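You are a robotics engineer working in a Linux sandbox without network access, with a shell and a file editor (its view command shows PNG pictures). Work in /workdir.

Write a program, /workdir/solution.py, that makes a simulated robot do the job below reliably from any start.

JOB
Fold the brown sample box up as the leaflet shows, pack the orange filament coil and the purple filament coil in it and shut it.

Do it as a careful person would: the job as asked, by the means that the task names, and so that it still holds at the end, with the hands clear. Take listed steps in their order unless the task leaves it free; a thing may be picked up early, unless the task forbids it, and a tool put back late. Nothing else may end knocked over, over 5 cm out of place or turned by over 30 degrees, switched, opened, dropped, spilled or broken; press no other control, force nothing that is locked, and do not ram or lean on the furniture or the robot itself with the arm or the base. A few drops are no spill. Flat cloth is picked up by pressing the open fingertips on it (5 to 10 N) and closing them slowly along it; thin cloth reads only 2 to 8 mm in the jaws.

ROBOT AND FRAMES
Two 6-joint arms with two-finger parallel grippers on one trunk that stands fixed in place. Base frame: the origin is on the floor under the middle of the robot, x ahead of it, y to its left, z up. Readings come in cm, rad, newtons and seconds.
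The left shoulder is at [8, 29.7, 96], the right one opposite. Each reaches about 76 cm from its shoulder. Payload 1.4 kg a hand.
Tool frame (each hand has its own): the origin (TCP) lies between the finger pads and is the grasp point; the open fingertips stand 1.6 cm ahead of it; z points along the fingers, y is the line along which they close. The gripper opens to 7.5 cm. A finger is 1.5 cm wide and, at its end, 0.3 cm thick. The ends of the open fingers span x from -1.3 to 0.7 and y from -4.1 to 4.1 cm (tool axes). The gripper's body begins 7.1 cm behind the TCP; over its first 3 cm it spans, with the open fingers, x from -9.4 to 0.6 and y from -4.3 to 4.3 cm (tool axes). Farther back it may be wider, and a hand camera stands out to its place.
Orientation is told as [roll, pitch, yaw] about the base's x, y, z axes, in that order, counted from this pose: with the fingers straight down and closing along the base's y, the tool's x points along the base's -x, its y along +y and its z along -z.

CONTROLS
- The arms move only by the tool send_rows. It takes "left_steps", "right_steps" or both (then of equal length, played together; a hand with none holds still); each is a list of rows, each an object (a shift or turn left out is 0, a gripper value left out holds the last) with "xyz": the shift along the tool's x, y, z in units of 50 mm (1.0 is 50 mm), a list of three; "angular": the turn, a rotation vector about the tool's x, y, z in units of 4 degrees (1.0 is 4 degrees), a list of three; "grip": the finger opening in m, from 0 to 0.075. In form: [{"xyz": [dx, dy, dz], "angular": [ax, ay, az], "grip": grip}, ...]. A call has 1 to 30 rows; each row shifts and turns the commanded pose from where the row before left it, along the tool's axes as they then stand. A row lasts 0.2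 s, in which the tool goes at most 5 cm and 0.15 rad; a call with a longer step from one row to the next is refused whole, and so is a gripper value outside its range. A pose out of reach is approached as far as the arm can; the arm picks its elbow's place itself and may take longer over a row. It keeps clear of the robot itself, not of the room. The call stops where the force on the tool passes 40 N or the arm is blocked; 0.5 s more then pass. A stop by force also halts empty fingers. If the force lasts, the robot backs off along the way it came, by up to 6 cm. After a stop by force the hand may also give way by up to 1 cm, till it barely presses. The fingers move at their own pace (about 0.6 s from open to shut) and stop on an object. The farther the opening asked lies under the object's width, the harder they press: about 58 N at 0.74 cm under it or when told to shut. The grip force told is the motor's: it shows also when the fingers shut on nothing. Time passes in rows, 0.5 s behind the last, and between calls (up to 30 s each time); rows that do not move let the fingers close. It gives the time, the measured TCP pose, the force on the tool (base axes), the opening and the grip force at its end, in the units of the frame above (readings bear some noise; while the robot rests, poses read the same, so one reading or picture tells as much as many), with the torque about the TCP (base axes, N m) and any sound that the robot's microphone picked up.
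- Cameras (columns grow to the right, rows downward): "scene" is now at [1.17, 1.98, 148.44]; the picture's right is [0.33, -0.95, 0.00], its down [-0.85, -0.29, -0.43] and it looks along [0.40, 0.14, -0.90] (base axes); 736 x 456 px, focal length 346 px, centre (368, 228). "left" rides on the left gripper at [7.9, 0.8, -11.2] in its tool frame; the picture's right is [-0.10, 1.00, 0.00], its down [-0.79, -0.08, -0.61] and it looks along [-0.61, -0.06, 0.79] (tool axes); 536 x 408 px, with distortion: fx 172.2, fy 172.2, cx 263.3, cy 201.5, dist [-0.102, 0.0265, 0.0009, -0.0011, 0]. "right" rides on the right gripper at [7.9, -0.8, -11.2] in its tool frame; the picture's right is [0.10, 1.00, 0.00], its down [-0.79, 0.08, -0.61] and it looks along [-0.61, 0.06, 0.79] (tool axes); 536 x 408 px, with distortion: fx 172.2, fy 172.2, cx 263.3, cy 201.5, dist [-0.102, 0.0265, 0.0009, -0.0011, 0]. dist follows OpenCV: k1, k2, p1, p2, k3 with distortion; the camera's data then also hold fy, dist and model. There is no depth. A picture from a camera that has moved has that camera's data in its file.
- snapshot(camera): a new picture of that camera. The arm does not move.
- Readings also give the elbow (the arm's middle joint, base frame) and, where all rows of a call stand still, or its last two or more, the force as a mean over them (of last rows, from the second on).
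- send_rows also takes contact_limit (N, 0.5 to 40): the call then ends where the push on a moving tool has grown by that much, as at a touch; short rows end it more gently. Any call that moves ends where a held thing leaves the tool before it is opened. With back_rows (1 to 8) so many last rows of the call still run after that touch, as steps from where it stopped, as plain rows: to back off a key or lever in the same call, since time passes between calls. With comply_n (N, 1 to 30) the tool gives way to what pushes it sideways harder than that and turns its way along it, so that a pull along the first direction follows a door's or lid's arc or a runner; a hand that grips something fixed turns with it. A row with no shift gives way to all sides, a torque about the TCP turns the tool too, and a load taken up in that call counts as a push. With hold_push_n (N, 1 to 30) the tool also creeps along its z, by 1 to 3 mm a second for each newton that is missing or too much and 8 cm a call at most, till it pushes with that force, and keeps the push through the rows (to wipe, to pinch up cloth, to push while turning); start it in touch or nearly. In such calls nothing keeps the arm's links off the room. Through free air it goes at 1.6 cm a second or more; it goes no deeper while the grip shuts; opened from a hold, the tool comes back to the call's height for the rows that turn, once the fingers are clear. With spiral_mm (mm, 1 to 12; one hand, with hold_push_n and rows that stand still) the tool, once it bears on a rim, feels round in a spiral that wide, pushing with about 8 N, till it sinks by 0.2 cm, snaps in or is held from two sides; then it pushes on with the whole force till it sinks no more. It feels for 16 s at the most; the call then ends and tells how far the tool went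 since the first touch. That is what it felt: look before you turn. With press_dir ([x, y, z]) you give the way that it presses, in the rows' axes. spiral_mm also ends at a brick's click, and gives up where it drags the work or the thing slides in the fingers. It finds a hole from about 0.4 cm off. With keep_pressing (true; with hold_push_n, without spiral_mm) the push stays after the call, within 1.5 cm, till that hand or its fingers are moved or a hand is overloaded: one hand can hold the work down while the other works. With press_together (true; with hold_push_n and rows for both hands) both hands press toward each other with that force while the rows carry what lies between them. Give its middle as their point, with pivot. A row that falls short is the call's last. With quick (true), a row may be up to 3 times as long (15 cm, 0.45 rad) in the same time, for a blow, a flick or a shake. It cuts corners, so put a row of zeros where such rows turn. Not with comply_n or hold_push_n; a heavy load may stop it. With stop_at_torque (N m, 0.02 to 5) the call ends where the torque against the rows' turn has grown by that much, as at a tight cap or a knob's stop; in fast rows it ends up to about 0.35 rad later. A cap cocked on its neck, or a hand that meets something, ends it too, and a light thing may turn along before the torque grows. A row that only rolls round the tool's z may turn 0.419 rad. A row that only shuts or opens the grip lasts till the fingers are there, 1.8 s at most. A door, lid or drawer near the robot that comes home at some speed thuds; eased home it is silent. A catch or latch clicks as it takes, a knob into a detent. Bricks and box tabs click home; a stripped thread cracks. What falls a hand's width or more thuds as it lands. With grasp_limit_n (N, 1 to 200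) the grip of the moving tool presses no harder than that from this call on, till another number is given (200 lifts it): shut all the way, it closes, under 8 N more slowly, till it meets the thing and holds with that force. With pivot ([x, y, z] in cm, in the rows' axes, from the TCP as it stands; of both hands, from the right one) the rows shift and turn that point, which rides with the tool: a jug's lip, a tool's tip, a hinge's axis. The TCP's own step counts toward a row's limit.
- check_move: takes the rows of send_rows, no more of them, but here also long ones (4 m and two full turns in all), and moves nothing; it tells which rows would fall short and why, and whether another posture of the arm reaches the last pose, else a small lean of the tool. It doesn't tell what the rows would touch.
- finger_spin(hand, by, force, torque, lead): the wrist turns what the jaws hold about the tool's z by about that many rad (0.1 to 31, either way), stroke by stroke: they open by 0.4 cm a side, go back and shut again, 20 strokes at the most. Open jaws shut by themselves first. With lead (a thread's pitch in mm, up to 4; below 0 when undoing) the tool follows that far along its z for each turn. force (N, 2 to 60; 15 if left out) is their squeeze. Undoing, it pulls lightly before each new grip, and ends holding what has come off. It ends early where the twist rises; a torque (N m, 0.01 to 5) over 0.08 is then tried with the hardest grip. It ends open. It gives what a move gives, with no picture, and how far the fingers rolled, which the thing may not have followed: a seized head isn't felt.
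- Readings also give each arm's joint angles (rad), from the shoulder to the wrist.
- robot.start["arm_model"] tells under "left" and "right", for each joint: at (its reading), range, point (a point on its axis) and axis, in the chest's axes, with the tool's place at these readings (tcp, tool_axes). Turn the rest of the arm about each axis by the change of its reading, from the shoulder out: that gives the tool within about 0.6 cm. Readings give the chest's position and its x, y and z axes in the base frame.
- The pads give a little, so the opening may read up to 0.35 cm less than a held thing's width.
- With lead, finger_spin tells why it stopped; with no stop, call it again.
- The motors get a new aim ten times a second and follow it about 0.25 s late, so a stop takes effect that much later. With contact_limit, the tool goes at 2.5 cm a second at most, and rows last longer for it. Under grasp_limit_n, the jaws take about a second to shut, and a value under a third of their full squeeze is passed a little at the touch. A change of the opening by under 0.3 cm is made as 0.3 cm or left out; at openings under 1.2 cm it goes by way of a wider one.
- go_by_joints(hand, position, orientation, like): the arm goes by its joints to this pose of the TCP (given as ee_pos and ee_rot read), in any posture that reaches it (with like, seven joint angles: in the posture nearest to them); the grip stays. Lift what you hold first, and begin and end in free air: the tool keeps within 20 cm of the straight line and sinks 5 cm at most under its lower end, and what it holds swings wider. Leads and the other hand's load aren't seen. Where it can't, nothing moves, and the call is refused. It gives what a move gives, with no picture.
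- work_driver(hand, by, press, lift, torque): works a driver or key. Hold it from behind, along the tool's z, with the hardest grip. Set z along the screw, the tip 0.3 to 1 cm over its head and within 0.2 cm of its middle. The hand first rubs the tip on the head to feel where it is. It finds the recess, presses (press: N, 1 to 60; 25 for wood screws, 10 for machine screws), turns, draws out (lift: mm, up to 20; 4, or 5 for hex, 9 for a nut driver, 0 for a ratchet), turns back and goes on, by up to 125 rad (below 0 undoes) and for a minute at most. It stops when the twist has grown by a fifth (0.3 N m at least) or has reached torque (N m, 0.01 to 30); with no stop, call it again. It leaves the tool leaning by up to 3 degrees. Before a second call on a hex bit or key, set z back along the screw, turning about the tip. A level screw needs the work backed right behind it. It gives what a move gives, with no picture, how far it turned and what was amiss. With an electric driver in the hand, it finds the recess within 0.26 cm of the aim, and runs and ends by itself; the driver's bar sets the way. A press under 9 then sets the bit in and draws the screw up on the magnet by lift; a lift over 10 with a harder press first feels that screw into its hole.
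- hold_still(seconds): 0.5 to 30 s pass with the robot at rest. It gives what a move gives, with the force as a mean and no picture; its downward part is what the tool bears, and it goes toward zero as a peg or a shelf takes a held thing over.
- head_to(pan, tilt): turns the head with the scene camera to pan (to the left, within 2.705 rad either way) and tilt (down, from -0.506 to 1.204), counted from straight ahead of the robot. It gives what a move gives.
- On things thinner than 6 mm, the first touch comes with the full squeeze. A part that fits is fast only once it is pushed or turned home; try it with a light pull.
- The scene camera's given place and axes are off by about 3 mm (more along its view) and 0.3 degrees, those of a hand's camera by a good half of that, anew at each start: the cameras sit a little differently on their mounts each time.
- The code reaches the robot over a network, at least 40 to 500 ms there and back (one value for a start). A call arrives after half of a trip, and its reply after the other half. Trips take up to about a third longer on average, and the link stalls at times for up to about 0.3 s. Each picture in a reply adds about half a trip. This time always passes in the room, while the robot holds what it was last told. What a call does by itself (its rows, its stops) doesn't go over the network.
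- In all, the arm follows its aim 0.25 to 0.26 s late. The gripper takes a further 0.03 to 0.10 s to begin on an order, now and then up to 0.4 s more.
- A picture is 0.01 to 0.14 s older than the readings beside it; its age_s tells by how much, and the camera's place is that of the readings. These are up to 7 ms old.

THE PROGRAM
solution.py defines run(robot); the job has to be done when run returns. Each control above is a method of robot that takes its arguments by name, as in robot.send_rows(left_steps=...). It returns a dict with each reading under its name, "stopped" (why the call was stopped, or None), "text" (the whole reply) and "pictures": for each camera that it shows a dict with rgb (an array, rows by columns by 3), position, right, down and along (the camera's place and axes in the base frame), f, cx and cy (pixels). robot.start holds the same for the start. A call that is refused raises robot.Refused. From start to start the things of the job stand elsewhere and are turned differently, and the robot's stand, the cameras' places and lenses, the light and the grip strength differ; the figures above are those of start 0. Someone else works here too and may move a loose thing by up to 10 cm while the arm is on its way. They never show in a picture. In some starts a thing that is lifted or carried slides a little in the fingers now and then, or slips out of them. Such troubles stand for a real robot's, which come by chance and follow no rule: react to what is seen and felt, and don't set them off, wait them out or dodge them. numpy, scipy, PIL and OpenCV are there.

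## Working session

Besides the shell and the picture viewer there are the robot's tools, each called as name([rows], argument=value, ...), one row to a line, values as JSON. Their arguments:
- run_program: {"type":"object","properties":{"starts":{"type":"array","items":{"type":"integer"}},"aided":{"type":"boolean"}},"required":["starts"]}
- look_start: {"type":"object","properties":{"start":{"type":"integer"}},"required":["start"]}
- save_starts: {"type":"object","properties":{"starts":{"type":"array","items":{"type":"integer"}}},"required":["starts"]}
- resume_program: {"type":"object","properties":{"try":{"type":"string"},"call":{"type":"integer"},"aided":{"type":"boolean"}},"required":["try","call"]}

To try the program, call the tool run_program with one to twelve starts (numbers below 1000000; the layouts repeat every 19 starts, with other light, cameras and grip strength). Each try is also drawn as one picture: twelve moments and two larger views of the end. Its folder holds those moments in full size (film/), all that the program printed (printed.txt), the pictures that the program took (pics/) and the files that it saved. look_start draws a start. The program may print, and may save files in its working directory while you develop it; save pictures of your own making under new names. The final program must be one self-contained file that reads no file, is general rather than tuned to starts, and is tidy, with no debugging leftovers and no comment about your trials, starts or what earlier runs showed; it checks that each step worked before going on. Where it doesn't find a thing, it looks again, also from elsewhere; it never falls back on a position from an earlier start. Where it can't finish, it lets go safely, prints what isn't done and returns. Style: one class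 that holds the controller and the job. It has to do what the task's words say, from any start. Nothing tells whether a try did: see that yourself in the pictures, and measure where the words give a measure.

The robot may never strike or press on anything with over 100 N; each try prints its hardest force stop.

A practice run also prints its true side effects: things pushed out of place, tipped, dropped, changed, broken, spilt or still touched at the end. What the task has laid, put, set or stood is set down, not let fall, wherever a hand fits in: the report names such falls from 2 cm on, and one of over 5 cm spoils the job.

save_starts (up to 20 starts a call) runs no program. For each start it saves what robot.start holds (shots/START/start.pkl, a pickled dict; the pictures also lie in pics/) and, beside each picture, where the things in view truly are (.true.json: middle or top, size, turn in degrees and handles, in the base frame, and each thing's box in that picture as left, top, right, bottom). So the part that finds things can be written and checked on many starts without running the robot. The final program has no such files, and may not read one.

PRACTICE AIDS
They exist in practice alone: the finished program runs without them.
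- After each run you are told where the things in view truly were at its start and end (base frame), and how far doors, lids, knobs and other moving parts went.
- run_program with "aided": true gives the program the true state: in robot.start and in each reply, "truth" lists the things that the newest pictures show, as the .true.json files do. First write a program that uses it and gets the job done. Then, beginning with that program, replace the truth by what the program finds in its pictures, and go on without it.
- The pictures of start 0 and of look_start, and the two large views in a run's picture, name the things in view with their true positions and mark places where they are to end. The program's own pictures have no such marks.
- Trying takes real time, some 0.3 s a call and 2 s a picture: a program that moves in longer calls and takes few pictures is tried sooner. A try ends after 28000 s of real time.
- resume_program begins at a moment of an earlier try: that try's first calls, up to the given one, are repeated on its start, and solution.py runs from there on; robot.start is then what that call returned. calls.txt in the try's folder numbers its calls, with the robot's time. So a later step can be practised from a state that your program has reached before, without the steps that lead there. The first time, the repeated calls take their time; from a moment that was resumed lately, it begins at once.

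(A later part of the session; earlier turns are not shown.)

```bash
cd /workdir && cat src/b_ctrl.py
```

```text
class BoxPacker:
    def __init__(self, robot):
        self.robot = robot
        self.now = robot.start
        self.arms = {hand: arm_of(robot.start, hand) for hand in HANDS}
        self.state = np.zeros(SIZE)
        spread = np.zeros(SIZE)
        for hand in HANDS:
            spread[ERRORS[hand]] = [0.025, 0.025, 0.025, 0.05, 0.05, 0.05, 0.5, 0.5, 0.3, 0.12, 0.12, 0.12]
        spread[HEAD] = [0.25, 0.25, 0.35, 0.004, 0.004, 0.004]
        self.cov = np.diag(spread ** 2)
        self.sent = {hand: self.read_pose(hand) for hand in HANDS}
        self.aim = {hand: self.joints(hand) for hand in HANDS}
        self.lead = {hand: np.zeros(6) for hand in HANDS}
        self.grip = {hand: 7.5 for hand in HANDS}
        self.push = {hand: np.zeros(3) for hand in HANDS}
        self.bias = {hand: np.zeros(6) for hand in HANDS}
        self.unsure = {hand: False for hand in HANDS}

    # ---- arms ----

    def joints(self, hand):
        return np.array(self.now[hand + "_joint angles"])[JOINTS]

    def read_pose(self, hand):
        return (np.array(self.now[hand + "_ee_pos"], float),
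                Rotation.from_euler("xyz", self.now[hand + "_ee_rot"]).as_matrix() @ DOWN)

    def true_chain(self, hand, joints, state=None):
        """forward() for these readings, with the arm's estimated errors."""
        errors = (self.state if state is None else state)[ERRORS[hand]]
        tcp, tool, points, axes = forward(self.arms[hand], joints + errors[:6] + sag(self.arms[hand], joints))
        return tcp + errors[6:9], tool, points + errors[6:9], axes

    def pose(self, hand):
        return self.true_chain(hand, self.joints(hand))[:2]

    def aimed(self, hand):
        return self.true_chain(hand, self.aim[hand])[:2]

    def solve(self, hand, position, rotation, joints=None):
        """The readings at which the tool truly has this pose, and by how much it is missed."""
        arm, errors = self.arms[hand], self.state[ERRORS[hand]]
        joints = self.aim[hand] if joints is None else joints
        offset = errors[:6] + sag(arm, joints)
        low, high = arm.limits[:, 0] + 0.05, arm.limits[:, 1] - 0.05
        low[2] = 0.42
        joints, miss = inverse(arm, position - errors[6:9], rotation, joints + offset, low + offset, high + offset)
        return joints - offset, miss

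    def plan(self, hand, waypoints, step):
        """The rows along straight lines through the waypoints."""
        (position, rotation), joints = self.aimed(hand), self.aim[hand]
        grip, push, rows = self.grip[hand], self.push[hand], []
        for goal in waypoints:
            twist = rotvec(goal.rotation @ rotation.T)
            goal_grip = grip if goal.grip is None else goal.grip
            step = goal.step or step
            count = int(max(1, np.ceil(max(np.linalg.norm(goal.position - position) / step,
                                           np.linalg.norm(twist) / min(0.11, 0.07 * step),
                                           np.linalg.norm(goal.push - push) / 3, abs(goal_grip - grip) / 2.0))))
            for part in np.arange(1, count + 1) / count:
                joints, miss = self.solve(hand, position + part * (goal.position - position),
                                          turn(part * twist) @ rotation, joints)
                rows.append(Row(joints, grip + part * (goal_grip - grip), push + part * (goal.push - push), goal.aside, miss))
            position, rotation, grip, push = goal.position, goal.rotation, goal_grip, goal.push
        return rows

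    def command(self, hand, row):
        """The pose to command for a row: the soft joints are led by their friction and by the wanted push."""
        arm = self.arms[hand]
        tcp, tool, points, axes = forward(arm, row.joints)
        bias = row.push @ jacobian(tcp + tool @ [0, row.aside, TIP], points, axes)[:3] / JOINT_STIFFNESS
        self.lead[hand] = np.clip(self.lead[hand] + (row.joints + bias - self.aim[hand] - self.bias[hand]) / 0.008, -1, 1)
        self.aim[hand], self.bias[hand], self.grip[hand], self.push[hand] = row.joints, bias, row.grip, row.push
        joints = np.clip(row.joints + bias + self.lead[hand] * JOINT_FRICTION, *(arm.limits + [0.01, -0.01]).T)
        return forward(arm, joints)[:2]

    def play(self, plans, **options):
        """Send the rows; tells whether all of them ran."""
        steps = {hand: [] for hand in plans}
        history = []
        for index in range(max(map(len, plans.values()))):
            goals = {}
            for hand, rows in plans.items():
                position, rotation = self.command(hand, rows[min(index, len(rows) - 1)])
                goals[hand] = (position - self.sent[hand][0], rotvec(self.sent[hand][1].T @ rotation))
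            count = int(max(max(np.linalg.norm(shift) / 4.9, np.linalg.norm(twist) / 0.147)
                            for shift, twist in goals.values())) + 1
            for _ in range(count):
                for hand, (shift, twist) in goals.items():
                    position, rotation = self.sent[hand]
                    steps[hand].append({"xyz": (shift @ rotation / count / 5).tolist(),
                                        "angular": (np.degrees(twist) / count / 4).tolist(),
                                        "grip": float(np.clip(self.grip[hand] / 100, 0, 0.075))})
                    self.sent[hand] = (position + shift / count, rotation @ turn(twist / count))
                history.append(dict(self.sent))
        for first in range(0, len(history), 30):
            self.now = self.robot.send_rows(**{hand + "_steps": rows[first:first + 30] for hand, rows in steps.items()},
                                            **options)
            short = re.search(r"as far as the arm can: rows? (\d+)", self.now["text"])
            if short or self.now["stopped"]:
                for hand in plans:
                    self.sent[hand] = self.read_pose(hand) if self.now["stopped"] else history[first + int(short[1]) - 1][hand]
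                    self.aim[hand], self.unsure[hand] = self.joints(hand), True
                    self.lead[hand], self.bias[hand], self.push[hand] = np.zeros(6), np.zeros(6), np.zeros(3)
                return False
        return True

    def anchor(self, hand):
        """In free air: command the present pose anew, so that the commanded pose is known again."""
        position, rotation = self.read_pose(hand)
        self.now = self.robot.go_by_joints(hand=hand, position=position.tolist(), orientation=self.now[hand + "_ee_rot"],
                                           like=self.now[hand + "_joint angles"])
        self.sent[hand], self.aim[hand], self.unsure[hand] = (position, rotation), self.joints(hand), False
        self.lead[hand], self.bias[hand], self.push[hand] = np.zeros(6), np.zeros(6), np.zeros(3)

    def move(self, step=2.5, left=None, right=None, **options):
        return self.play({hand: self.plan(hand, points, step) for hand, points in zip(HANDS, (left, right)) if points},
                         **options)

    def swing(self, **goals):
        """Go through free air by the joints."""
        plans, ends = {}, {}
        for hand, goal in goals.items():
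            ends[hand] = self.solve(hand, goal.position, goal.rotation)
        count = int(max(np.abs(joints - self.aim[hand]).max() for hand, (joints, _) in ends.items()) / 0.08) + 2
        for hand, (joints, miss) in ends.items():
            grip = self.grip[hand] if goals[hand].grip is None else goals[hand].grip
            plans[hand] = [Row(self.aim[hand] + part * (joints - self.aim[hand]), grip, np.zeros(3), 0.0, miss)
                           for part in np.arange(1, count + 1) / count]
        return self.play(plans)

    # ---- the box frame ----

    def point(self, u, v, w):
        return yawed(self.state[2]) @ [u, v, w] + [self.state[0], self.state[1], TABLE]

    def local(self, point):
        return (point - self.point(0, 0, 0)) @ yawed(self.state[2])

    def at(self, tip, rotation, grip=None, aside=0.0, push=(0, 0, 0), step=None):
        """The waypoint that puts the fingertips (or a point aside of them along the tool's y) at a place on the box."""
        rotation = yawed(self.state[2]) @ rotation
        return Waypoint(self.point(*tip) - rotation @ [0, aside, TIP], rotation, grip, yawed(self.state[2]) @ push,
                        aside, step)

    def tip(self, hand, aside=0.0):
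        position, rotation = self.pose(hand)
        return self.local(position + rotation @ [0, aside, TIP])

    def fold(self, name):
        return self.state[FOLDS.start + NAMES.index(name)]

    def expect(self, name, angle, spread):
        index = FOLDS.start + NAMES.index(name)
        self.cov[index, :] = self.cov[:, index] = 0
        self.state[index], self.cov[index, index] = angle, spread ** 2

    def loosen(self, shift, yaw):
        self.cov[BOX, BOX] += np.diag([shift, shift, yaw]) ** 2

    # ---- seeing ----

    def picture(self, name):
        return camera_of(self.robot.snapshot(camera=name)["pictures"][name])

    def corrected(self, name, camera, state):
        """The camera where it truly is by this state, and how its shift and turn depend on the state.

        Six more entries behind the state hold what the arm's errors do not explain in this one picture."""
        slope = np.hstack([np.zeros((6, SIZE)), np.eye(6)])
        position, axes = camera.position, camera.axes
        if name in HANDS:
            read_tcp, read_tool = forward(self.arms[name], self.joints(name))[:2]
            tcp, tool, points, joint_axes = self.true_chain(name, self.joints(name), state)
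            position = tcp + tool @ ((position - read_tcp) @ read_tool + state[ERRORS[name]][9:])
            axes = tool @ read_tool.T @ axes
            slope[:, ERRORS[name]] = np.hstack([jacobian(position, points, joint_axes),
                                                np.vstack([np.hstack([np.eye(3), tool]), np.zeros((3, 6))])])
        else:
            position, axes = position + state[HEAD][:3], turn(state[HEAD][3:]) @ axes
            slope[:, HEAD] = np.eye(6)
        moved = {"position": position + state[SIZE:SIZE + 3], "axes": turn(state[SIZE + 3:]) @ axes}
        return SimpleNamespace(**{**vars(camera), **moved}), slope

    def track(self, name, camera):
        """Fit the box's edges to a picture and update the estimate; gives the share of edges that were found."""
        features = colour_features(camera.rgb)
        prior = np.r_[self.state, np.zeros(6)]
        cov = np.diag(np.r_[np.zeros(SIZE), np.repeat([0.12, 0.006] if name in HANDS else [0.02, 0.0003], 3) ** 2] + 1e-8)
        cov[:SIZE, :SIZE] += self.cov
        information = np.linalg.inv(cov)
        state = prior.copy()
        spreads = np.sqrt(np.diag(cov)[FOLDS])

        def look(reach, panels=None):
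            view, slope = self.corrected(name, camera, state)
            edges = edge_profiles(view, features, state, reach, panels)
            if edges is not None:
                edges.slope = edges.by_camera @ slope
                edges.slope[:, :FOLDS.stop] += edges.by_state
            return edges

        sure = ~(CARRIED & (spreads > 4)).any(1)
        edges = look(1, sure)
        if edges is not None:
            rigid = cov.copy()
            rigid[FOLDS, :] = rigid[:, FOLDS] = 0
            doubt = np.sqrt(np.percentile(np.einsum("ni,ij,nj->n", edges.slope, rigid, edges.slope), 75))
            if doubt > 2:
                state += self.best_guess(look(min(int(3 * doubt) + 3, 45), sure), rigid)
        for index in np.flatnonzero(spreads > 4):
            sure = ~(CARRIED & (spreads > 4) & (np.arange(len(NAMES)) > index)).any(1)
            angles = state[FOLDS.start + index] + np.arange(-3 * spreads[index], 3.01 * spreads[index], 2.5)
            scores = []
            for angle in angles[angles > -4]:
                state[FOLDS.start + index] = angle
                edges = look(2, CARRIED[:, index] & sure)
                found = 0 if edges is None else (np.minimum(edges.response.max(1), 0.7) - 0.3)[edges.response.any(1)].sum()
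                scores.append(found - 0.15 * ((angle - prior[FOLDS.start + index]) / spreads[index]) ** 2)
            state[FOLDS.start + index] = angles[angles > -4][np.argmax(scores)]
        for reach in (8, 5, 4, 3, 3):
            edges = look(reach)
            if edges is None:
                return 0.0
            response = np.maximum(edges.response - 0.12 - (reach > 5) * np.median(edges.response, 1, keepdims=True), 0)
            step = np.zeros(len(state))
            for width in reach / np.array([2, 2, 3]):
                expected = edges.slope @ step
                peak = (response * np.exp(-(edges.offsets - expected[:, None]) ** 2 / (2 * max(width, 1.5) ** 2))).argmax(1)
                near = response ** 4 * (np.abs(edges.offsets - edges.offsets[peak][:, None]) < 1.6)
                offset = near @ edges.offsets / (near.sum(1) + 1e-12)
                weight = np.minimum(response[np.arange(len(peak)), peak] / 0.2, 1)
                weight = weight / (1 + ((offset - expected) / max(width / 2, 0.7)) ** 2)
                total = edges.slope.T @ (edges.slope * weight[:, None]) / 4 + information
                step = np.linalg.solve(total, edges.slope.T @ (weight * offset) / 4 - information @ (state - prior))
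            state += step
        counted = edges.response.any(1)
        self.found = dict(zip(NAMES, np.bincount(edges.panel, weight > 0.4, len(NAMES))))
        self.fit = (self.corrected(name, camera, state)[0], state, edges, offset, weight)
        share = (weight > 0.4).sum() / (counted.sum() + 20)
        if share > 0.4:
            self.state, self.cov = state[:SIZE], np.linalg.inv(total)[:SIZE, :SIZE]
        return share

    @staticmethod
    def best_guess(edges, cov):
        """The step within a wide uncertainty that lays most edges on something like them."""
        random = np.random.default_rng(0)
        values, vectors = np.linalg.eigh(cov)
        root = vectors * np.sqrt(np.maximum(values, 0))
        _, strengths, directions = np.linalg.svd(edges.slope @ root, full_matrices=False)
        basis = root @ directions[:6].T
        slope = edges.slope @ basis
        strengths = np.maximum(strengths[:basis.shape[1]] / np.sqrt(len(slope)), 1e-3)
        response = np.maximum(np.minimum(edges.response, 0.7) - np.median(edges.response, 1, keepdims=True), 0)
        guesses = random.normal(size=(6000, basis.shape[1])) * 1.3
        for blur, keep in ((4, 150), (3, 60), (2, 20), (1, 5), (0.7, 1)):
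            smooth = cv2.GaussianBlur(response, (0, 0), sigmaX=2 * blur, sigmaY=1e-3) * np.sqrt(blur + 1)
            index = np.rint((guesses @ slope.T - edges.offsets[0]) * 2).astype(int).clip(0, len(edges.offsets) - 1)
            score = smooth[np.arange(len(slope)), index].sum(1) - 0.3 * (guesses ** 2).sum(1)
            best = guesses[np.argsort(-score)[:keep]]
            guesses = np.repeat(best, 3000 // keep, 0)
            guesses = np.vstack([best, guesses + random.normal(size=guesses.shape) * np.minimum(0.5 * blur / strengths, 0.5)])
        return basis @ best[0]

    def see(self, name):
        return self.track(name, self.picture(name))
```

```bash
cd /workdir && cat src/dev.py exp.py ld.py mont.py
```

```text
# ================= development harness =================
import pickle, time, sys, os, traceback
np.set_printoptions(precision=2, suppress=True, linewidth=220)
TN={'front wall':'front','wall top':'top','inner wall':'inner','back wall':'back','lid':'lid','lid flap':'flap','left side':('side',-1),'right side':('side',1),'left lid wing':('wing',-1),'right lid wing':('wing',1),'left back ear':('ear',-1,1),'right back ear':('ear',1,1),'left front ear':('ear',-1,-1),'right front ear':('ear',1,-1)}
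def short(n):
    if isinstance(n,str): return n
    return {'side':'S','wing':'W','ear':'E'}[n[0]]+'nf'[n[1]>0]+('FB'[n[2]>0] if len(n)>2 else '')
def vec(v,n=1): return '('+','.join('0' if abs(x)<.5*10.**-n else f'{x:.{n}f}' for x in v)+')'
def true_box(truth):
    now={t['name']:t for t in truth}
    if 'brown sample box' not in now: return None
    b=now['brown sample box']; c=np.array(b['centre']); num=0
    for nm,p in(('lid',None),('front wall',(0,-8.15)),('back wall',(0,8.15)),('left side',(-7.65,0)),('right side',(7.65,0))):
        t=now.get('brown sample box '+nm)
        if t and p: d=np.array(t['pivot'])-c; num+=complex(d[0],d[1])*complex(p[0],-p[1])
    yaw=np.degrees(np.angle(num)) if abs(num)>100 else b['yaw']
    return np.array([c[0],c[1],yaw]),b['tilt'],c[2]
RESUME=None
class Spy:
    def __init__(s,robot,dev): s._r=robot; s._d=dev; s.start=robot.start; s.Refused=robot.Refused
    def __getattr__(s,name):
        def call(**kw):
            d=s._d
            if name=='snapshot': d.mark()
            r=getattr(s._r,name)(**kw); d.got(name,kw,r); return r
        return call
class Dev(BoxPacker):
    verbose=True; use_truth=False
    def __init__(s,robot):
        s.log=[]; s.T={}; s.tb=None; s.n=0; s.out=open('trace.txt','w',buffering=1); s.fits=[]; s.seen_now=set()
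        spy=Spy(robot,s)
        if RESUME:
            log=pickle.load(open(f'/workdir/runs/{RESUME[0]}/log.pkl','rb')); spy.start={**log[0]['reply'],**robot.start}; spy.start['chest position']=log[0]['reply']['chest position']
        BoxPacker.__init__(s,spy); s.got('start',{},spy.start); s.n=0
        if RESUME: s.restore(log,RESUME[1]); s.p('RESUMED',RESUME,'ee diff',[vec(np.subtract(robot.start[h+'_ee_pos'],s.now[h+'_ee_pos']),2) for h in HANDS if h+'_ee_pos' in robot.start]); s.got('start',{},robot.start)
    def mark(s): pass
    def got(s,name,kw,r):
        if name not in('snapshot','check_move','start'): s.n+=1
        elif name=='snapshot': s.n+=1
        s.log.append(dict(call=name,n=s.n,kw=kw,reply=r,state=s.state.copy(),cov=s.cov.copy(),aim=dict(s.aim),sent=dict(s.sent),lead=dict(s.lead),grip=dict(s.grip),push=dict(s.push),bias=dict(s.bias),extra={k:pickle.loads(pickle.dumps(getattr(s,k))) for k in getattr(s,'KEEP',()) if hasattr(s,k)}))
        if 'truth' in r:
            s.seen_now=set()
            for t in r['truth']:
                k=TN.get(t['name'][17:],t['name']); s.T[k]=t; s.seen_now.add(k)
            s.tb=true_box(r['truth']) or s.tb
        for l in r.get('text','').split('\n'):
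            if l and not l.startswith(('left_','right_','left joints','right joints','clock','chest','head','taken','stops so far')): s.p('   TEXT',l.replace('out of reach, approached as far as the arm can','OOR').replace('the commanded pose is now the measured one','CMD=MEAS')[:260])
    def p(s,*a): print(*a,file=s.out)
    def truth_text(s):
        if s.tb is None: return ''
        return ' '.join(f"{short(k)}={s.T[k]['now']:.0f}{'' if k in s.seen_now else '?'}" for k in NAMES if k in s.T and abs(s.T[k]['now'])>2.5)+f" | box{vec(s.tb[0])}"+(f" tilt{s.tb[1]}" if s.tb[1] else '')
    def play(s,plans,**kw):
        miss=max(r.miss for rows in plans.values() for r in rows)
        ok=BoxPacker.play(s,plans,**kw)
        t=f"#{s.n} t={s.now['clock']:.0f} "
        for h in plans:
            p,R=s.aimed(h); F=np.array(s.now[h+'_contact_force'])@yawed(s.state[2]); a=plans[h][-1].aside; q=s.local(p+R@[0,a,TIP])
            t+=f"{h[0].upper()}{vec(q)} d{vec(s.tip(h,a)-q)} F{vec(F,0)} g{s.now[h+'_finger_gap']:.1f} "
        s.p(t+(f'MISS {miss:.1f} ' if miss>.3 else '')+s.truth_text()); return ok
    def track(s,name,cam,*a,**k):
        t0=time.process_time(); before=s.state.copy(); s.fit=None; sh=BoxPacker.track(s,name,cam,*a,**k)
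        s.p(f"#{s.n} see {name} share {sh:.2f} ({time.process_time()-t0:.1f}s) est",' '.join(f"{short(k)}={a:.0f}" for k,a in zip(NAMES,s.state[FOLDS]) if abs(a)>1.5),vec(s.state[:3]),'TRUE',s.truth_text())
        if s.fit is not None: cv2.imwrite(f'fit_{s.n:03d}_{name}.jpg',draw_fit(s.fit),[1,92])
        return sh
    def take_truth(s,folds=True):
        s.state[BOX]=s.tb[0]; s.cov[BOX,:]=0; s.cov[:,BOX]=0; s.cov[BOX,BOX]=np.diag([.05,.05,.3])**2
        for k in NAMES:
            if folds and k in s.seen_now: s.expect(k,s.T[k]['now'],.5)
    def restore(s,log,n):
        i=max(i for i,e in enumerate(log) if e['n']==n); e=log[min(i+1,len(log)-1)]
        s.arms=log[0]['arms']; s.state,s.cov=e['state'],e['cov']; e=log[i]; s.aim,s.sent,s.lead,s.grip,s.push,s.bias=e['aim'],e['sent'],e['lead'],e['grip'],e['push'],e['bias']
        for k,v in e['extra'].items(): setattr(s,k,v)
        for e in log[:i+1]:
            if 'clock' in e['reply']: s.now=e['reply']
            for t in e['reply'].get('truth',[]): s.T[TN.get(t['name'][17:],t['name'])]=t
        s.n=n; s.log=[dict(e,reply={**e['reply'],'pictures':{}}) for e in log[:i+1]]; s.tb=true_box(list(s.T.values()))
    def save(s):
        s.log[0]['arms']=s.arms; pickle.dump(s.log,open('log.pkl','wb'))
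def draw_fit(fit,sc=1.5):
    cam,state,e,off,w=fit
    im=cv2.resize(cam.rgb[...,::-1],None,fx=sc,fy=sc,interpolation=cv2.INTER_CUBIC)
    for p,n,o,k in zip(e.pixel,e.normal,off,w):
        cv2.circle(im,tuple(((p+.5)*sc).astype(int).tolist()),1,(0,255,0) if k>.4 else (0,0,255),-1)
    return im
def run(robot):
    d=Dev(robot)
    try: experiment(d)
    except Exception: d.p(traceback.format_exc()); print('EXCEPTION')
    finally: d.save()
def calib(d):
    d.take_truth()
    for k in range(2):
        d.swing(left=d.at((-3,12+3*k,10-4*k),lean(-10-40*k,-30,15+20*k),0))
        d.see('left')
def rest(d,t=2):
    d.now=d.robot.hold_still(seconds=t); d.p('   REST',d.truth_text())
def pry(d,name,crease,b,width,yaw,N,F,full):
    e=np.array([np.cos(np.radians(b)),np.sin(np.radians(b)),0]); c=np.array([*crease,0.])
    sg=-np.sign(lean(yaw)[:,1]@e); d0=7.5-width-.6
    def P(roll,w,g,f=0,inside=d0,grip=None,step=None,mid=False):
        R=lean(yaw,b+180,roll); p=d.at(c-e*inside+[0,0,w],R,g if grip is None else grip,sg*g/2,f*R[:,2],step)
        return p._replace(aside=0) if mid else p
    def tips(tag=''):
        g=d.now['left_finger_gap']; o,i=d.tip('left',-sg*g/2),d.tip('left',sg*g/2); t=d.tb[0]; sh=d.local(np.array([t[0],t[1],74]))
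        d.p(f"     {tag} outer {(o-c-sh)@e:.2f},{o[2]:.2f} inner {(i-c-sh)@e:.2f},{i[2]:.2f} gap {g} grip {d.now['left_grip_force']} angle {d.T[name]['now']}"); return g
    d.take_truth(); d.p('PRY',name,N,F)
    d.move(left=[d.at(d.tip('left')*[1,1,0]+[0,0,8],lean(0)if 0 else yawed(-d.state[2])@d.aimed('left')[1])])
    d.swing(left=P(3,8,7.5)); d.move(left=[P(3,2,7.5)]); d.see('left')
    for k in range(4 if full else 1):
        d.move(step=.8,left=[P(2.5,1,7.5),P(2.3,.3,7.5),P(2.3,.3,7.5,F,mid=True)]); tips('down')
        g=7.5
        if k:
            g=min(7.5,width*np.cos(np.radians(d.T[name]['now']))+d0+.4); d.move(step=.8,left=[P(2.3,.3,g,F*.6,mid=True)])
        d.play({'left':[Row(d.aim['left'],0,d.push['left'],0,0)]},grasp_limit_n=N if k==0 else 9); g=tips('shut')
        if g<2.5: break
        ins=-(d.tip('left',sg*g/2)-c)@e
        ok=d.move(step=1.2,left=[P(-3,.3,g,F,ins,0,.6),P(-28 if k==0 else -33,.3,g-.2,F*.8,ins,0)]); g=tips('roll')
        d.grip['left']=g
        d.move(step=1.2,left=[P(-25,.6,g+1,0,ins),P(-15,1.5,7.5,0,ins+.3),P(2.5,1.2,7.5,0,d0)],grasp_limit_n=200); tips('free')
        if d.unsure['left']: d.anchor('left')
        d.take_truth(); d.see('left')
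    if full:
        d.grip['left']=g
        d.move(step=1,left=[P(0,.3,.6,8,.2),P(0,.3,.3,8,.15,0)],grasp_limit_n=200); tips('clamp')
        d.move(step=1,left=[P(-15,.3,.3,8,.15,0)]); tips('over')
        d.move(step=1,left=[P(0,.5,.3,0,.15,0),P(0,1,.3,0,.15,3),P(0,8,.3,0,.15,3)]); tips('end'); d.take_truth(); d.see('left'); d.see('scene')
def experiment(d):
    d.swing(right=d.at((25,-38,22),lean(0),0))
    calib(d); d.see('scene')
    N,F={41:(15,24),36:(22,26),39:(10,22)}[int(round(d.tb[0][0]))]
    pry(d,'flap',(0,29.29),90,5.01,0,N,F,False)
    pry(d,('wing',1),(7.2,23),0,5,-90,N,F,False)
    pry(d,('wing',-1),(-7.2,23),180,5,-90,N,F,False)
    pry(d,('side',-1),(-7.65,3),180,5.8,-90,N,F,True)
    pry(d,('side',1),(7.65,3),0,5.8,-90,N,F,True)
    pry(d,'inner',(0,-14.0),-90,6.25,0,N,F,False)
exec(open('/workdir/src/a_head.py').read()); exec(open('/workdir/src/b_ctrl.py').read()); exec(open('/workdir/src/c_job.py').read()); exec(open('/workdir/src/dev.py').read())
import glob
def load(run):
    if not os.path.isdir(f'/workdir/runs/{run}'): run=os.path.basename(sorted(glob.glob(f'/workdir/runs/{run}*'))[0])
    return pickle.load(open(f'/workdir/runs/{run}/log.pkl','rb'))
import sys,cv2,numpy as np
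# mont.py out cols scale files...
out,cols,sc=sys.argv[1],int(sys.argv[2]),float(sys.argv[3])
ims=[]
for f in sys.argv[4:]:
    im=cv2.imread(f)
    im=cv2.resize(im,None,fx=sc,fy=sc,interpolation=cv2.INTER_CUBIC if sc>1 else cv2.INTER_AREA)
    cv2.putText(im,f.split('/')[-1][:-4],(4,16),0,.55,(0,255,255),2); ims.append(im)
H=max(i.shape[0] for i in ims);W=max(i.shape[1] for i in ims)
ims=[cv2.copyMakeBorder(i,0,H-i.shape[0],0,W-i.shape[1],0) for i in ims]
while len(ims)%cols: ims.append(np.zeros_like(ims[0]))
cv2.imwrite(out,np.vstack([np.hstack(ims[i:i+cols]) for i in range(0,len(ims),cols)]))
```

View /workdir/start0/pics/000_scene.png

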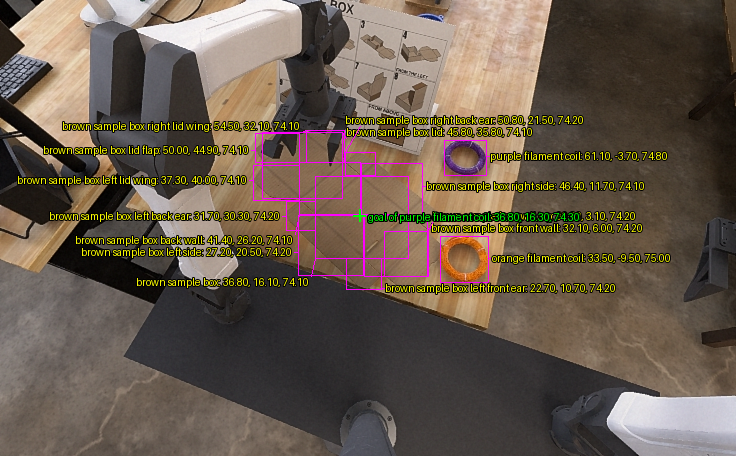

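```bash
cd /workdir && ls runs runs/011_start18 runs/011_start18/film v | head -120; cat runs/011_start18/trace.txt | cut -c1-200 | sed -n 30,110p
```

```text
runs:
002_start0
003_start2
004_start12
004_start2
005_start3
006_start10
007_start18
008_start18
009_start18
010_start18
011_start12
011_start16
011_start18

runs/011_start18:
calls.txt
film
film.png
fit_003_left.jpg
fit_005_left.jpg
fit_006_scene.jpg
fit_010_left.jpg
fit_015_left.jpg
fit_019_left.jpg
fit_024_left.jpg
fit_028_left.jpg
fit_033_left.jpg
fit_037_left.jpg
fit_042_left.jpg
fit_049_left.jpg
fit_050_scene.jpg
fit_054_left.jpg
fit_059_left.jpg
fit_065_left.jpg
fit_071_left.jpg
fit_078_left.jpg
fit_082_left.jpg
fit_083_scene.jpg
fit_087_left.jpg
fit_093_left.jpg
log.pkl
pics
printed.txt
solution.py
trace.txt

runs/011_start18/film:
00_0s.png
01_14s.png
02_30s.png
03_53s.png
04_75s.png
05_89s.png
06_113s.png
07_122s.png
08_149s.png
09_184s.png
10_195s.png
11_218s.png

v:
a.png
b.png
c.png
m0.png
m1.png
#22 t=49 L(5.3,23.0,0.3) d(0.5,-0.1,-0.4) F(2,0,1) g4.4 flap=6 Wf=7 | box(40.6,11.0,3.1)
     roll outer 2.99,2.55 inner -0.87,0.39 gap 4.42 grip 0.2 angle 6.6
#23 t=53 L(5.4,23.0,1.2) d(0.4,-0.3,0) F(-6,0,2) g7.5 flap=6 Wf=7 | box(40.4,11.1,3.6)
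     free outer 5.87,0.98 inner -1.63,1.17 gap 7.5 grip 0.1 angle 6.6
#24 see left share 0.72 (0.2s) est flap=6 Wf=7 (40.4,11.1,4.0) TRUE flap=6 Wf=7 | box(40.4,11.1,3.6)
PRY ('wing', -1) 15 24
#25 t=54 L(9.0,22.5,8.0) d(0,-0.2,0.1) F(0,0,-2) g7.5 flap=6 Wf=7 | box(40.3,11.1,4.5)
#26 t=58 L(-9.1,23.0,7.8) d(-0.1,-0.1,-0.1) F(3,1,-1) g7.5 flap=6 Wf=7 | box(40.3,11.1,4.5)
#27 t=59 L(-5.3,23.0,2.0) d(-1.1,0,-0.6) F(0,0,2) g7.5 flap=6 Wf=7 | box(40.3,11.1,4.5)
#28 see left share 0.73 (0.2s) est flap=6 Wf=7 (40.4,11.1,4.0) TRUE flap=6 Wf=7 | box(40.3,11.1,4.5)
#29 t=62 L(-9.0,23.0,0.1) d(-1.0,-0.1,-0.4) F(0,0,30) g7.5 flap=6 Wf=7 | box(40.3,11.1,4.5)
     down outer 6.53,-0.26 inner -0.95,-0.16 gap 7.49 grip 0.0 angle 0.2
#30 t=68 L(-9.0,23.0,0.1) d(-0.9,-0.1,-0.3) F(-2,0,31) g6.7 flap=6 Wf=7 | box(40.0,11.1,4.9)
     shut outer 5.65,-0.25 inner -1.00,-0.12 gap 6.65 grip 13.5 angle 0.4
#31 t=71 L(-6.6,23.0,0.3) d(-1.3,-0.1,-0.3) F(5,1,11) g4.9 flap=6 Wn=8 Wf=7 | box(38.8,11.1,6.7)
     roll outer 3.91,2.87 inner -0.31,0.34 gap 4.93 grip 0.1 angle 7.7
#32 t=75 L(-5.4,23.0,1.2) d(-0.8,0.5,-0.1) F(3,0,-2) g7.5 flap=6 Wn=7 Wf=7 | box(38.5,11.4,6.2)
     free outer 4.58,0.89 inner -2.90,1.06 gap 7.49 grip 0.0 angle 6.8
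#33 see left share 0.76 (0.2s) est flap=6 Wn=7 Wf=7 (38.5,11.4,6.0) TRUE flap=6 Wn=7 Wf=7 | box(38.5,11.3,6.2)
PRY ('side', -1) 15 24
#34 t=77 L(-7.2,23.4,8.0) d(0.4,0.3,0.2) F(-1,-2,-3) g7.5 flap=6 Wn=6 Wf=7 | box(38.5,11.3,6.0)
#35 t=79 L(-10.3,3.0,7.8) d(-0.3,0.5,-0.1) F(-3,4,-1) g7.5 flap=6? Wn=6 Wf=7? | box(38.5,11.3,6.0)
#36 t=81 L(-6.6,3.0,2.0) d(-0.5,0.7,-0.2) F(1,0,3) g7.5 flap=6? Wn=6 Wf=7? | box(38.5,11.3,6.0)
#37 see left share 0.63 (0.1s) est flap=6 Wn=7 Wf=7 (38.5,11.3,6.1) TRUE flap=6? Wn=6 Wf=7? | box(38.5,11.3,6.0)
#38 t=84 L(-10.3,3.0,0.2) d(-0.5,0.4,-0.2) F(1,2,32) g7.5 flap=6? Wn=6 Wf=7? | box(38.5,11.3,6.0)
     down outer 6.91,-0.10 inner -0.54,0.09 gap 7.45 grip 0.1 angle 0.1
#39 t=89 L(-10.3,3.0,0.2) d(-0.7,0.4,-0.2) F(-1,2,32) g6.6 flap=6? Wn=6 Wf=7? | box(38.1,11.2,5.6)
     shut outer 6.25,-0.11 inner -0.33,0.01 gap 6.58 grip 12.7 angle 0.2
#40 t=93 L(-7.7,3.0,0.3) d(-1.1,0.2,-0.1) F(3,2,10) g4.8 flap=6? Sn=5 Wn=6 Wf=7? | box(36.5,11.0,6.0)
     roll outer 3.94,2.99 inner -0.24,0.55 gap 4.84 grip 0.0 angle 4.8
#41 t=96 L(-6.6,3.0,1.2) d(-0.5,0.6,-0.3) F(3,-3,-2) g7.5 flap=6? Sn=3 Wn=6 Wf=7? | box(37.1,11.4,8.4) tilt3
     free outer 5.51,0.62 inner -1.99,0.88 gap 7.5 grip 0.0 angle 2.7
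#42 see left share 0.44 (0.1s) est flap=6 Sn=3 Wn=6 Wf=7 (37.1,11.4,8.4) TRUE flap=6? Sn=3 Wn=6 Wf=7? | box(37.3,11.6,8.9) tilt2
#43 t=100 L(-10.3,3.0,0.2) d(0.3,0.6,0.1) F(2,2,33) g7.4 flap=6? Wn=6 Wf=7? | box(37.0,11.4,8.9) tilt3
     down outer 5.94,0.07 inner -1.47,0.52 gap 7.43 grip 0.0 angle 2.4
#44 t=101 L(-10.2,3.0,0.2) d(0.6,0.4,0.6) F(0,3,10) g7.5 flap=6? Wn=6 Wf=7? | box(37.0,11.4,8.9) tilt2
#45 t=106 L(-10.2,3.0,0.2) d(-1.1,0.4,0.3) F(-1,0,11) g0.0 flap=6? Wn=6 Wf=7? | box(38.6,12.1,11.0) tilt2
     shut outer 5.22,0.42 inner 5.22,0.42 gap 0.0 grip 20.8 angle 2.2
#46 t=108 L(-7.5,3.0,0.3) d(-2.9,0.4,0.1) F(-6,1,13) g0.0 flap=6? Wn=6 Wf=7? | box(38.6,12.1,11.1) tilt2
     clamp outer 4.48,0.41 inner 4.48,0.41 gap 0.0 grip 34.6 angle 2.2
#47 t=110 L(-7.5,3.0,0.3) d(-2.9,0.4,0.1) F(-5,1,8) g0.0 flap=6? Wn=6 Wf=7? | box(38.6,12.1,11.1) tilt2
     over outer 4.45,0.42 inner 4.45,0.42 gap 0.0 grip 34.9 angle 2.2
#48 t=113 L(-7.5,3.0,8.0) d(-0.1,0.4,0.1) F(1,1,-2) g3.0 flap=6? Sn=4 Wn=6 Wf=7? | box(40.2,12.8,11.7)
     end outer 4.93,8.07 inner 1.92,8.08 gap 3.01 grip 0.1 angle 4.2
#49 see left share 0.64 (0.1s) est flap=6 Sn=4 Wn=7 Wf=7 (40.2,12.8,11.6) TRUE flap=6? Sn=4 Wn=6 Wf=7? | box(40.2,12.8,11.7)
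#50 see scene share 0.63 (0.1s) est flap=6 Sn=4 Wn=7 Wf=7 (40.2,12.8,11.6) TRUE flap=6? Sn=4 Wn=6 Wf=7? | box(40.2,12.8,11.7)
PRY ('side', 1) 15 24
#51 t=114 L(-10.9,3.1,8.0) d(-0.5,0.9,-0.1) F(2,-3,-1) g3.0 flap=6? Sn=4 Wn=6 Wf=7? | box(40.2,12.8,11.7)
#52 t=118 L(10.3,3.0,7.8) d(-0.4,-0.1,0) F(-8,4,0) g7.5 flap=6? Sn=4 Wn=6? Wf=7 | box(40.2,12.8,11.7)
#53 t=119 L(6.6,3.0,2.0) d(-0.3,-0.2,-0.2) F(0,0,2) g7.5 flap=6? Sn=4 Wn=6? Wf=7 | box(40.2,12.8,11.7)
#54 see left share 0.60 (0.1s) est flap=6 Sn=4 Wn=6 Wf=7 (40.2,12.8,11.6) TRUE flap=6? Sn=4 Wn=6? Wf=7 | box(40.2,12.8,11.7)
#55 t=122 L(10.3,3.0,0.2) d(-0.6,-0.3,-0.3) F(-3,0,28) g7.5 flap=6? Sn=4 Wn=6? Wf=7 | box(40.2,12.8,11.7)
     down outer 5.82,-0.35 inner -1.61,0.06 gap 7.45 grip 0.0 angle 0.2
#56 t=128 L(10.3,3.0,0.2) d(-0.6,-0.3,-0.3) F(0,0,29) g7.0 flap=6? Sn=4 Wn=6? Wf=7 | box(40.4,12.9,11.5)
     shut outer 5.38,-0.38 inner -1.62,0.01 gap 7.01 grip 11.1 angle 0.2
#57 t=132 L(6.2,3.0,0.3) d(0.7,-0.2,-0.5) F(0,-1,3) g4.5 flap=6? Sn=4 Wn=6? Sf=5 Wf=7 | box(41.5,13.4,9.5)
     roll outer 2.82,2.61 inner -1.09,0.36 gap 4.51 grip 0.1 angle 5.0
#58 t=135 L(6.6,3.0,1.2) d(0.1,0,0) F(-7,3,0) g7.5 flap=6? Sn=4 Wn=6? Sf=5 Wf=7 | box(40.8,13.5,9.1)
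     free outer 5.81,0.94 inner -1.69,1.15 gap 7.5 grip 0.1 angle 5.0
#59 see left share 0.60 (0.1s) est flap=6 Sn=5 Wn=6 Sf=5 Wf=7 (40.8,13.5,9.3) TRUE flap=6? Sn=4 Wn=6? Sf=5 Wf=7 | box(40.5,13.5,9.5)
#60 t=138 L(10.3,3.0,0.2) d(-0.8,0,-0.4) F(-4,1,27) g7.5 flap=6? Sn=4 Wn=6? Sf=5 Wf=7 | box(40.3,13.4,9.3)
     down outer 6.08,-0.44 inner -1.35,0.04 gap 7.45 grip 0.2 angle 4.9
#61 t=139 L(10.2,3.0,0.2) d(-0.4,0,0.1) F(0,-2,11) g7.5 flap=6? Sn=4 Wn=6? Sf=5 Wf=7 | box(40.3,13.4,9.3)
#62 t=145 L(10.2,3.0,0.2) d(-0.2,-0.1,0) F(1,-2,10) g5.6 flap=6? Sn=5 Wn=6? Sf=6 Wf=7 | box(40.3,13.4,9.3)
     shut outer 5.61,0.07 inner 0.00,0.32 gap 5.61 grip 5.5 angle 5.8
#63 t=149 L(7.1,3.0,0.3) d(0.9,0.1,0) F(-1,-2,10) g5.5 flap=6? Sn=5 Wn=6? Sf=44 Wf=7 | box(41.5,13.5,10.9)
     roll outer 4.12,3.46 inner -0.33,0.32 gap 5.45 grip 8.3 angle 43.8
#64 t=152 L(6.6,3.0,1.2) d(0.2,-0.2,0.2) F(-7,2,2) g7.5 flap=6? Sn=5 Wn=6? Sf=16 Wf=7 | box(41.6,13.5,10.9)
     free outer 5.84,1.24 inner -1.66,1.43 gap 7.5 grip 0.0 angle 16.3
#65 see left share 0.48 (0.1s) est flap=6 Sn=5 Wn=6 Sf=16 Wf=7 (41.6,13.5,11.1) TRUE flap=6? Sn=5 Wn=6? Sf=16 Wf=7 | box(41.6,13.5,11.0)
#66 t=155 L(10.3,3.0,0.2) d(-1.0,-0.5,-0.4) F(-2,0,28) g7.5 flap=6? Sn=5 Wn=6? Sf=16 Wf=7 | box(41.4,13.5,10.8)
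     down outer 5.56,-0.50 inner -1.87,-0.06 gap 7.45 grip 0.0 angle 16.0
#67 t=157 L(10.1,3.0,0.2) d(-0.4,-0.5,0) F(4,-4,11) g7.2 flap=6? Sn=5 Wn=6? Sf=16 Wf=7 | box(41.5,13.5,10.6)
#68 t=162 L(10.1,3.0,0.2) d(-0.4,-0.5,0.1) F(5,-3,11) g6.9 flap=6? Sn=5 Wn=6? Sf=16 Wf=7 | box(41.5,13.5,10.9)
     shut outer 5.55,0.07 inner -1.33,0.36 gap 6.89 grip 6.5 angle 16.0
#69 t=167 L(6.2,3.0,0.3) d(1.6,-0.4,-0.1) F(0,-2,4) g5.0 flap=6? Sn=5 Wn=6? Sf=55 Wf=7 | box(42.5,13.6,11.9)
     roll outer 3.93,3.64 inner -0.06,0.70 gap 4.96 grip 5.6 angle 55.2
#70 t=170 L(6.6,3.0,1.2) d(0.2,-0.4,0.8) F(-7,2,2) g7.5 flap=6? Sn=5 Wn=6? Sf=24 Wf=7 | box(42.2,13.6,11.8)
     free outer 5.99,1.82 inner -1.47,1.97 gap 7.46 grip 0.0 angle 24.3
#71 see left share 0.51 (0.1s) est flap=6 Sn=5 Wn=6 Sf=24 Wf=7 (42.2,13.6,12.0) TRUE flap=6? Sn=5 Wn=6? Sf=24 Wf=7 | box(42.2,13.6,11.8)
   TEXT stopped in row 5 (left hand): the force on the tool passed its limit at 40 N (the readings are from after the stop); CMD=MEAS
```

```bash
cd /workdir && for r in runs/011_*; do echo $r; stat -c '%y %n' $r/solution.py $r/fit_003_left.jpg $r/fit_042_left.jpg $r/trace.txt $r/film.png | cut -c12-19,36-; tail -1 $r/trace.txt | cut -c1-80; tail -1 $r/calls.txt | cut -c1-100; done; sed -n 110,140p runs/011_start18/trace.txt | cut -c1-170; python3 mont.py v/a.png 3 1 runs/011_start18/fit_065_left.jpg runs/011_start18/fit_082_left.jpg
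```

```text
runs/011_start12
16:15:53 runs/011_start12/solution.py
16:16:01 runs/011_start12/fit_003_left.jpg
16:20:38 runs/011_start12/trace.txt
00:00:00 runs/011_start12/film.png
#102 see left share 0.57 (0.1s) est inner=8 flap=4 Wn=5 Sf=3 Wf=3 (34.3,16.8,-2.
102 223.9 s snapshot
runs/011_start16
16:15:54 runs/011_start16/solution.py
16:16:00 runs/011_start16/fit_003_left.jpg
16:21:25 runs/011_start16/trace.txt
00:00:00 runs/011_start16/film.png
#110 see left share 0.57 (0.1s) est flap=7 Sf=6 (38.6,19.8,14.5) TRUE flap=7? Sf
110 254.5 s snapshot
runs/011_start18
16:15:54 runs/011_start18/solution.py
16:16:00 runs/011_start18/fit_003_left.jpg
16:18:00 runs/011_start18/fit_042_left.jpg
16:20:38 runs/011_start18/trace.txt
00:00:00 runs/011_start18/film.png
#93 see left share 0.61 (0.1s) est inner=2 flap=6 Sn=5 Wn=7 Sf=50 Wf=7 (40.6,13.
93 217.4 s snapshot
   TEXT stopped in row 5 (left hand): the force on the tool passed its limit at 40 N (the readings are from after the stop); CMD=MEAS
#72 t=172 L(9.4,2.8,0.4) d(0,0,0) F(-1,-1,2) g7.5 flap=6? Sn=5 Wn=6? Sf=24 Wf=7 | box(42.2,13.6,11.7)
     down outer 5.42,0.20 inner -2.01,0.67 gap 7.45 grip 0.1 angle 24.1
#73 t=174 L(9.9,3.0,0.2) d(-0.4,-0.4,-0.2) F(-2,-1,18) g6.7 flap=6? Sn=5 Wn=6? Sf=24 Wf=7 | box(42.2,13.6,11.7)
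#74 t=180 L(9.9,3.0,0.2) d(-0.3,-0.4,-0.1) F(-1,0,19) g6.3 flap=6? Sn=5 Wn=6? Sf=24 Wf=7 | box(42.3,13.6,11.8)
     shut outer 5.07,-0.12 inner -1.26,0.18 gap 6.34 grip 6.6 angle 24.4
#75 t=184 L(6.5,3.0,0.3) d(1.6,-0.1,-0.3) F(-1,-1,8) g4.8 flap=6? Sn=5 Wn=6? Sf=66 Wf=7 | box(43.5,13.7,14.3)
     roll outer 3.53,3.21 inner -0.37,0.37 gap 4.83 grip 7.1 angle 65.6
#76 t=187 L(6.6,3.0,1.2) d(0.6,-0.6,0.7) F(-6,3,2) g7.5 flap=6? Sn=5 Wn=6? Sf=30 Wf=7 | box(43.2,13.5,13.6)
     free outer 6.03,1.79 inner -1.46,1.91 gap 7.49 grip 0.1 angle 30.2
#78 see left share 0.64 (0.1s) est flap=6 Sn=5 Wn=6 Sf=30 Wf=7 (43.2,13.5,13.5) TRUE flap=6? Sn=5 Wn=6? Sf=30 Wf=7 | box(43.2,13.5,13.6)
#79 t=190 L(7.5,3.0,0.3) d(-0.7,-0.2,3.1) F(2,-3,20) g0.3 flap=6? Sn=5 Wn=6? Sf=86 Wf=7 | box(42.0,13.7,11.3)
     clamp outer 0.55,3.39 inner 0.23,3.39 gap 0.32 grip 20.0 angle 86.1
#80 t=192 L(7.5,3.0,0.3) d(-1.5,0,2.9) F(-4,-2,21) g0.3 flap=6? Sn=5 Wn=6? Sf=100 Wf=7 | box(42.0,13.7,11.3)
     over outer -0.28,3.27 inner -0.61,3.19 gap 0.34 grip 21.2 angle 99.8
#81 t=195 L(7.5,3.0,8.0) d(-0.4,0.1,-0.6) F(1,0,-1) g3.0 flap=6? Sn=5 Wn=6? Sf=51 Wf=7 | box(40.5,13.4,12.2)
     end outer 3.72,7.37 inner 0.78,7.45 gap 2.95 grip 0.1 angle 51.1
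#82 see left share 0.66 (0.1s) est flap=6 Sn=5 Wn=6 Sf=51 Wf=7 (40.5,13.4,12.1) TRUE flap=6? Sn=5 Wn=6? Sf=51 Wf=7 | box(40.5,13.4,12.2)
#83 see scene share 0.74 (0.1s) est flap=6 Sn=5 Wn=7 Sf=51 Wf=7 (40.5,13.4,12.1) TRUE flap=6? Sn=5 Wn=6? Sf=51 Wf=7 | box(40.5,13.4,12.2)
PRY inner 15 24
#84 t=196 L(9.8,2.8,8.0) d(-0.3,0,-0.8) F(9,-5,0) g3.0 flap=6? Sn=5 Wn=6? Sf=51 Wf=7 | box(40.5,13.4,12.2)
#85 t=202 L(-0.9,-16.1,8.1) d(0,0.5,0.4) F(-4,4,0) g7.5 MISS 1.5 flap=6? Sn=5 Wn=7 Sf=51 Wf=7? | box(40.5,13.4,12.2)
#86 t=203 L(-0.1,-13.2,1.9) d(0.4,0,-0.3) F(-5,6,1) g7.5 MISS 0.5 flap=6? Sn=5 Wn=7? Sf=51 Wf=7 | box(40.5,13.4,12.2)
#87 see left share 0.55 (0.1s) est flap=6 Sn=5 Wn=7 Sf=51 Wf=7 (40.5,13.4,12.2) TRUE flap=6? Sn=5 Wn=7? Sf=51 Wf=7 | box(40.5,13.4,12.2)
#88 t=206 L(-0.1,-17.0,0.1) d(0.4,-0.3,-0.2) F(-2,-1,28) g7.5 MISS 0.4 flap=6? Sn=5 Wn=7? Sf=51 Wf=7 | box(40.5,13.4,12.2)
     down outer 7.04,-0.15 inner -0.42,0.03 gap 7.46 grip 0.0 angle 0.0
   TEXT stopped in row 1 (left hand): the arm was blocked (hand on something outside); CMD=MEAS
#89 t=209 L(0.4,-17.4,0.6) d(0,0,0) F(1,-3,2) g6.4 flap=6? Sn=5 Wn=7? Sf=51 Wf=7 | box(40.6,13.3,12.1)
     shut outer 6.51,0.51 inner 0.10,0.67 gap 6.41 grip 1.7 angle 0.6
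#90 t=213 L(0,-14.2,0.3) d(0.2,-1.1,-0.6) F(2,2,11) g2.9 flap=6? Sn=5 Wn=7? Sf=51 Wf=7 | box(41.0,12.1,11.3)
     roll outer 3.82,2.02 inner 1.31,0.55 gap 2.91 grip 0.0 angle 1.7stat: cannot statx 'runs/011_start12/fit_042_left.jpg': No such file or directory
stat: cannot statx 'runs/011_start16/fit_042_left.jpg': No such file or directory
```

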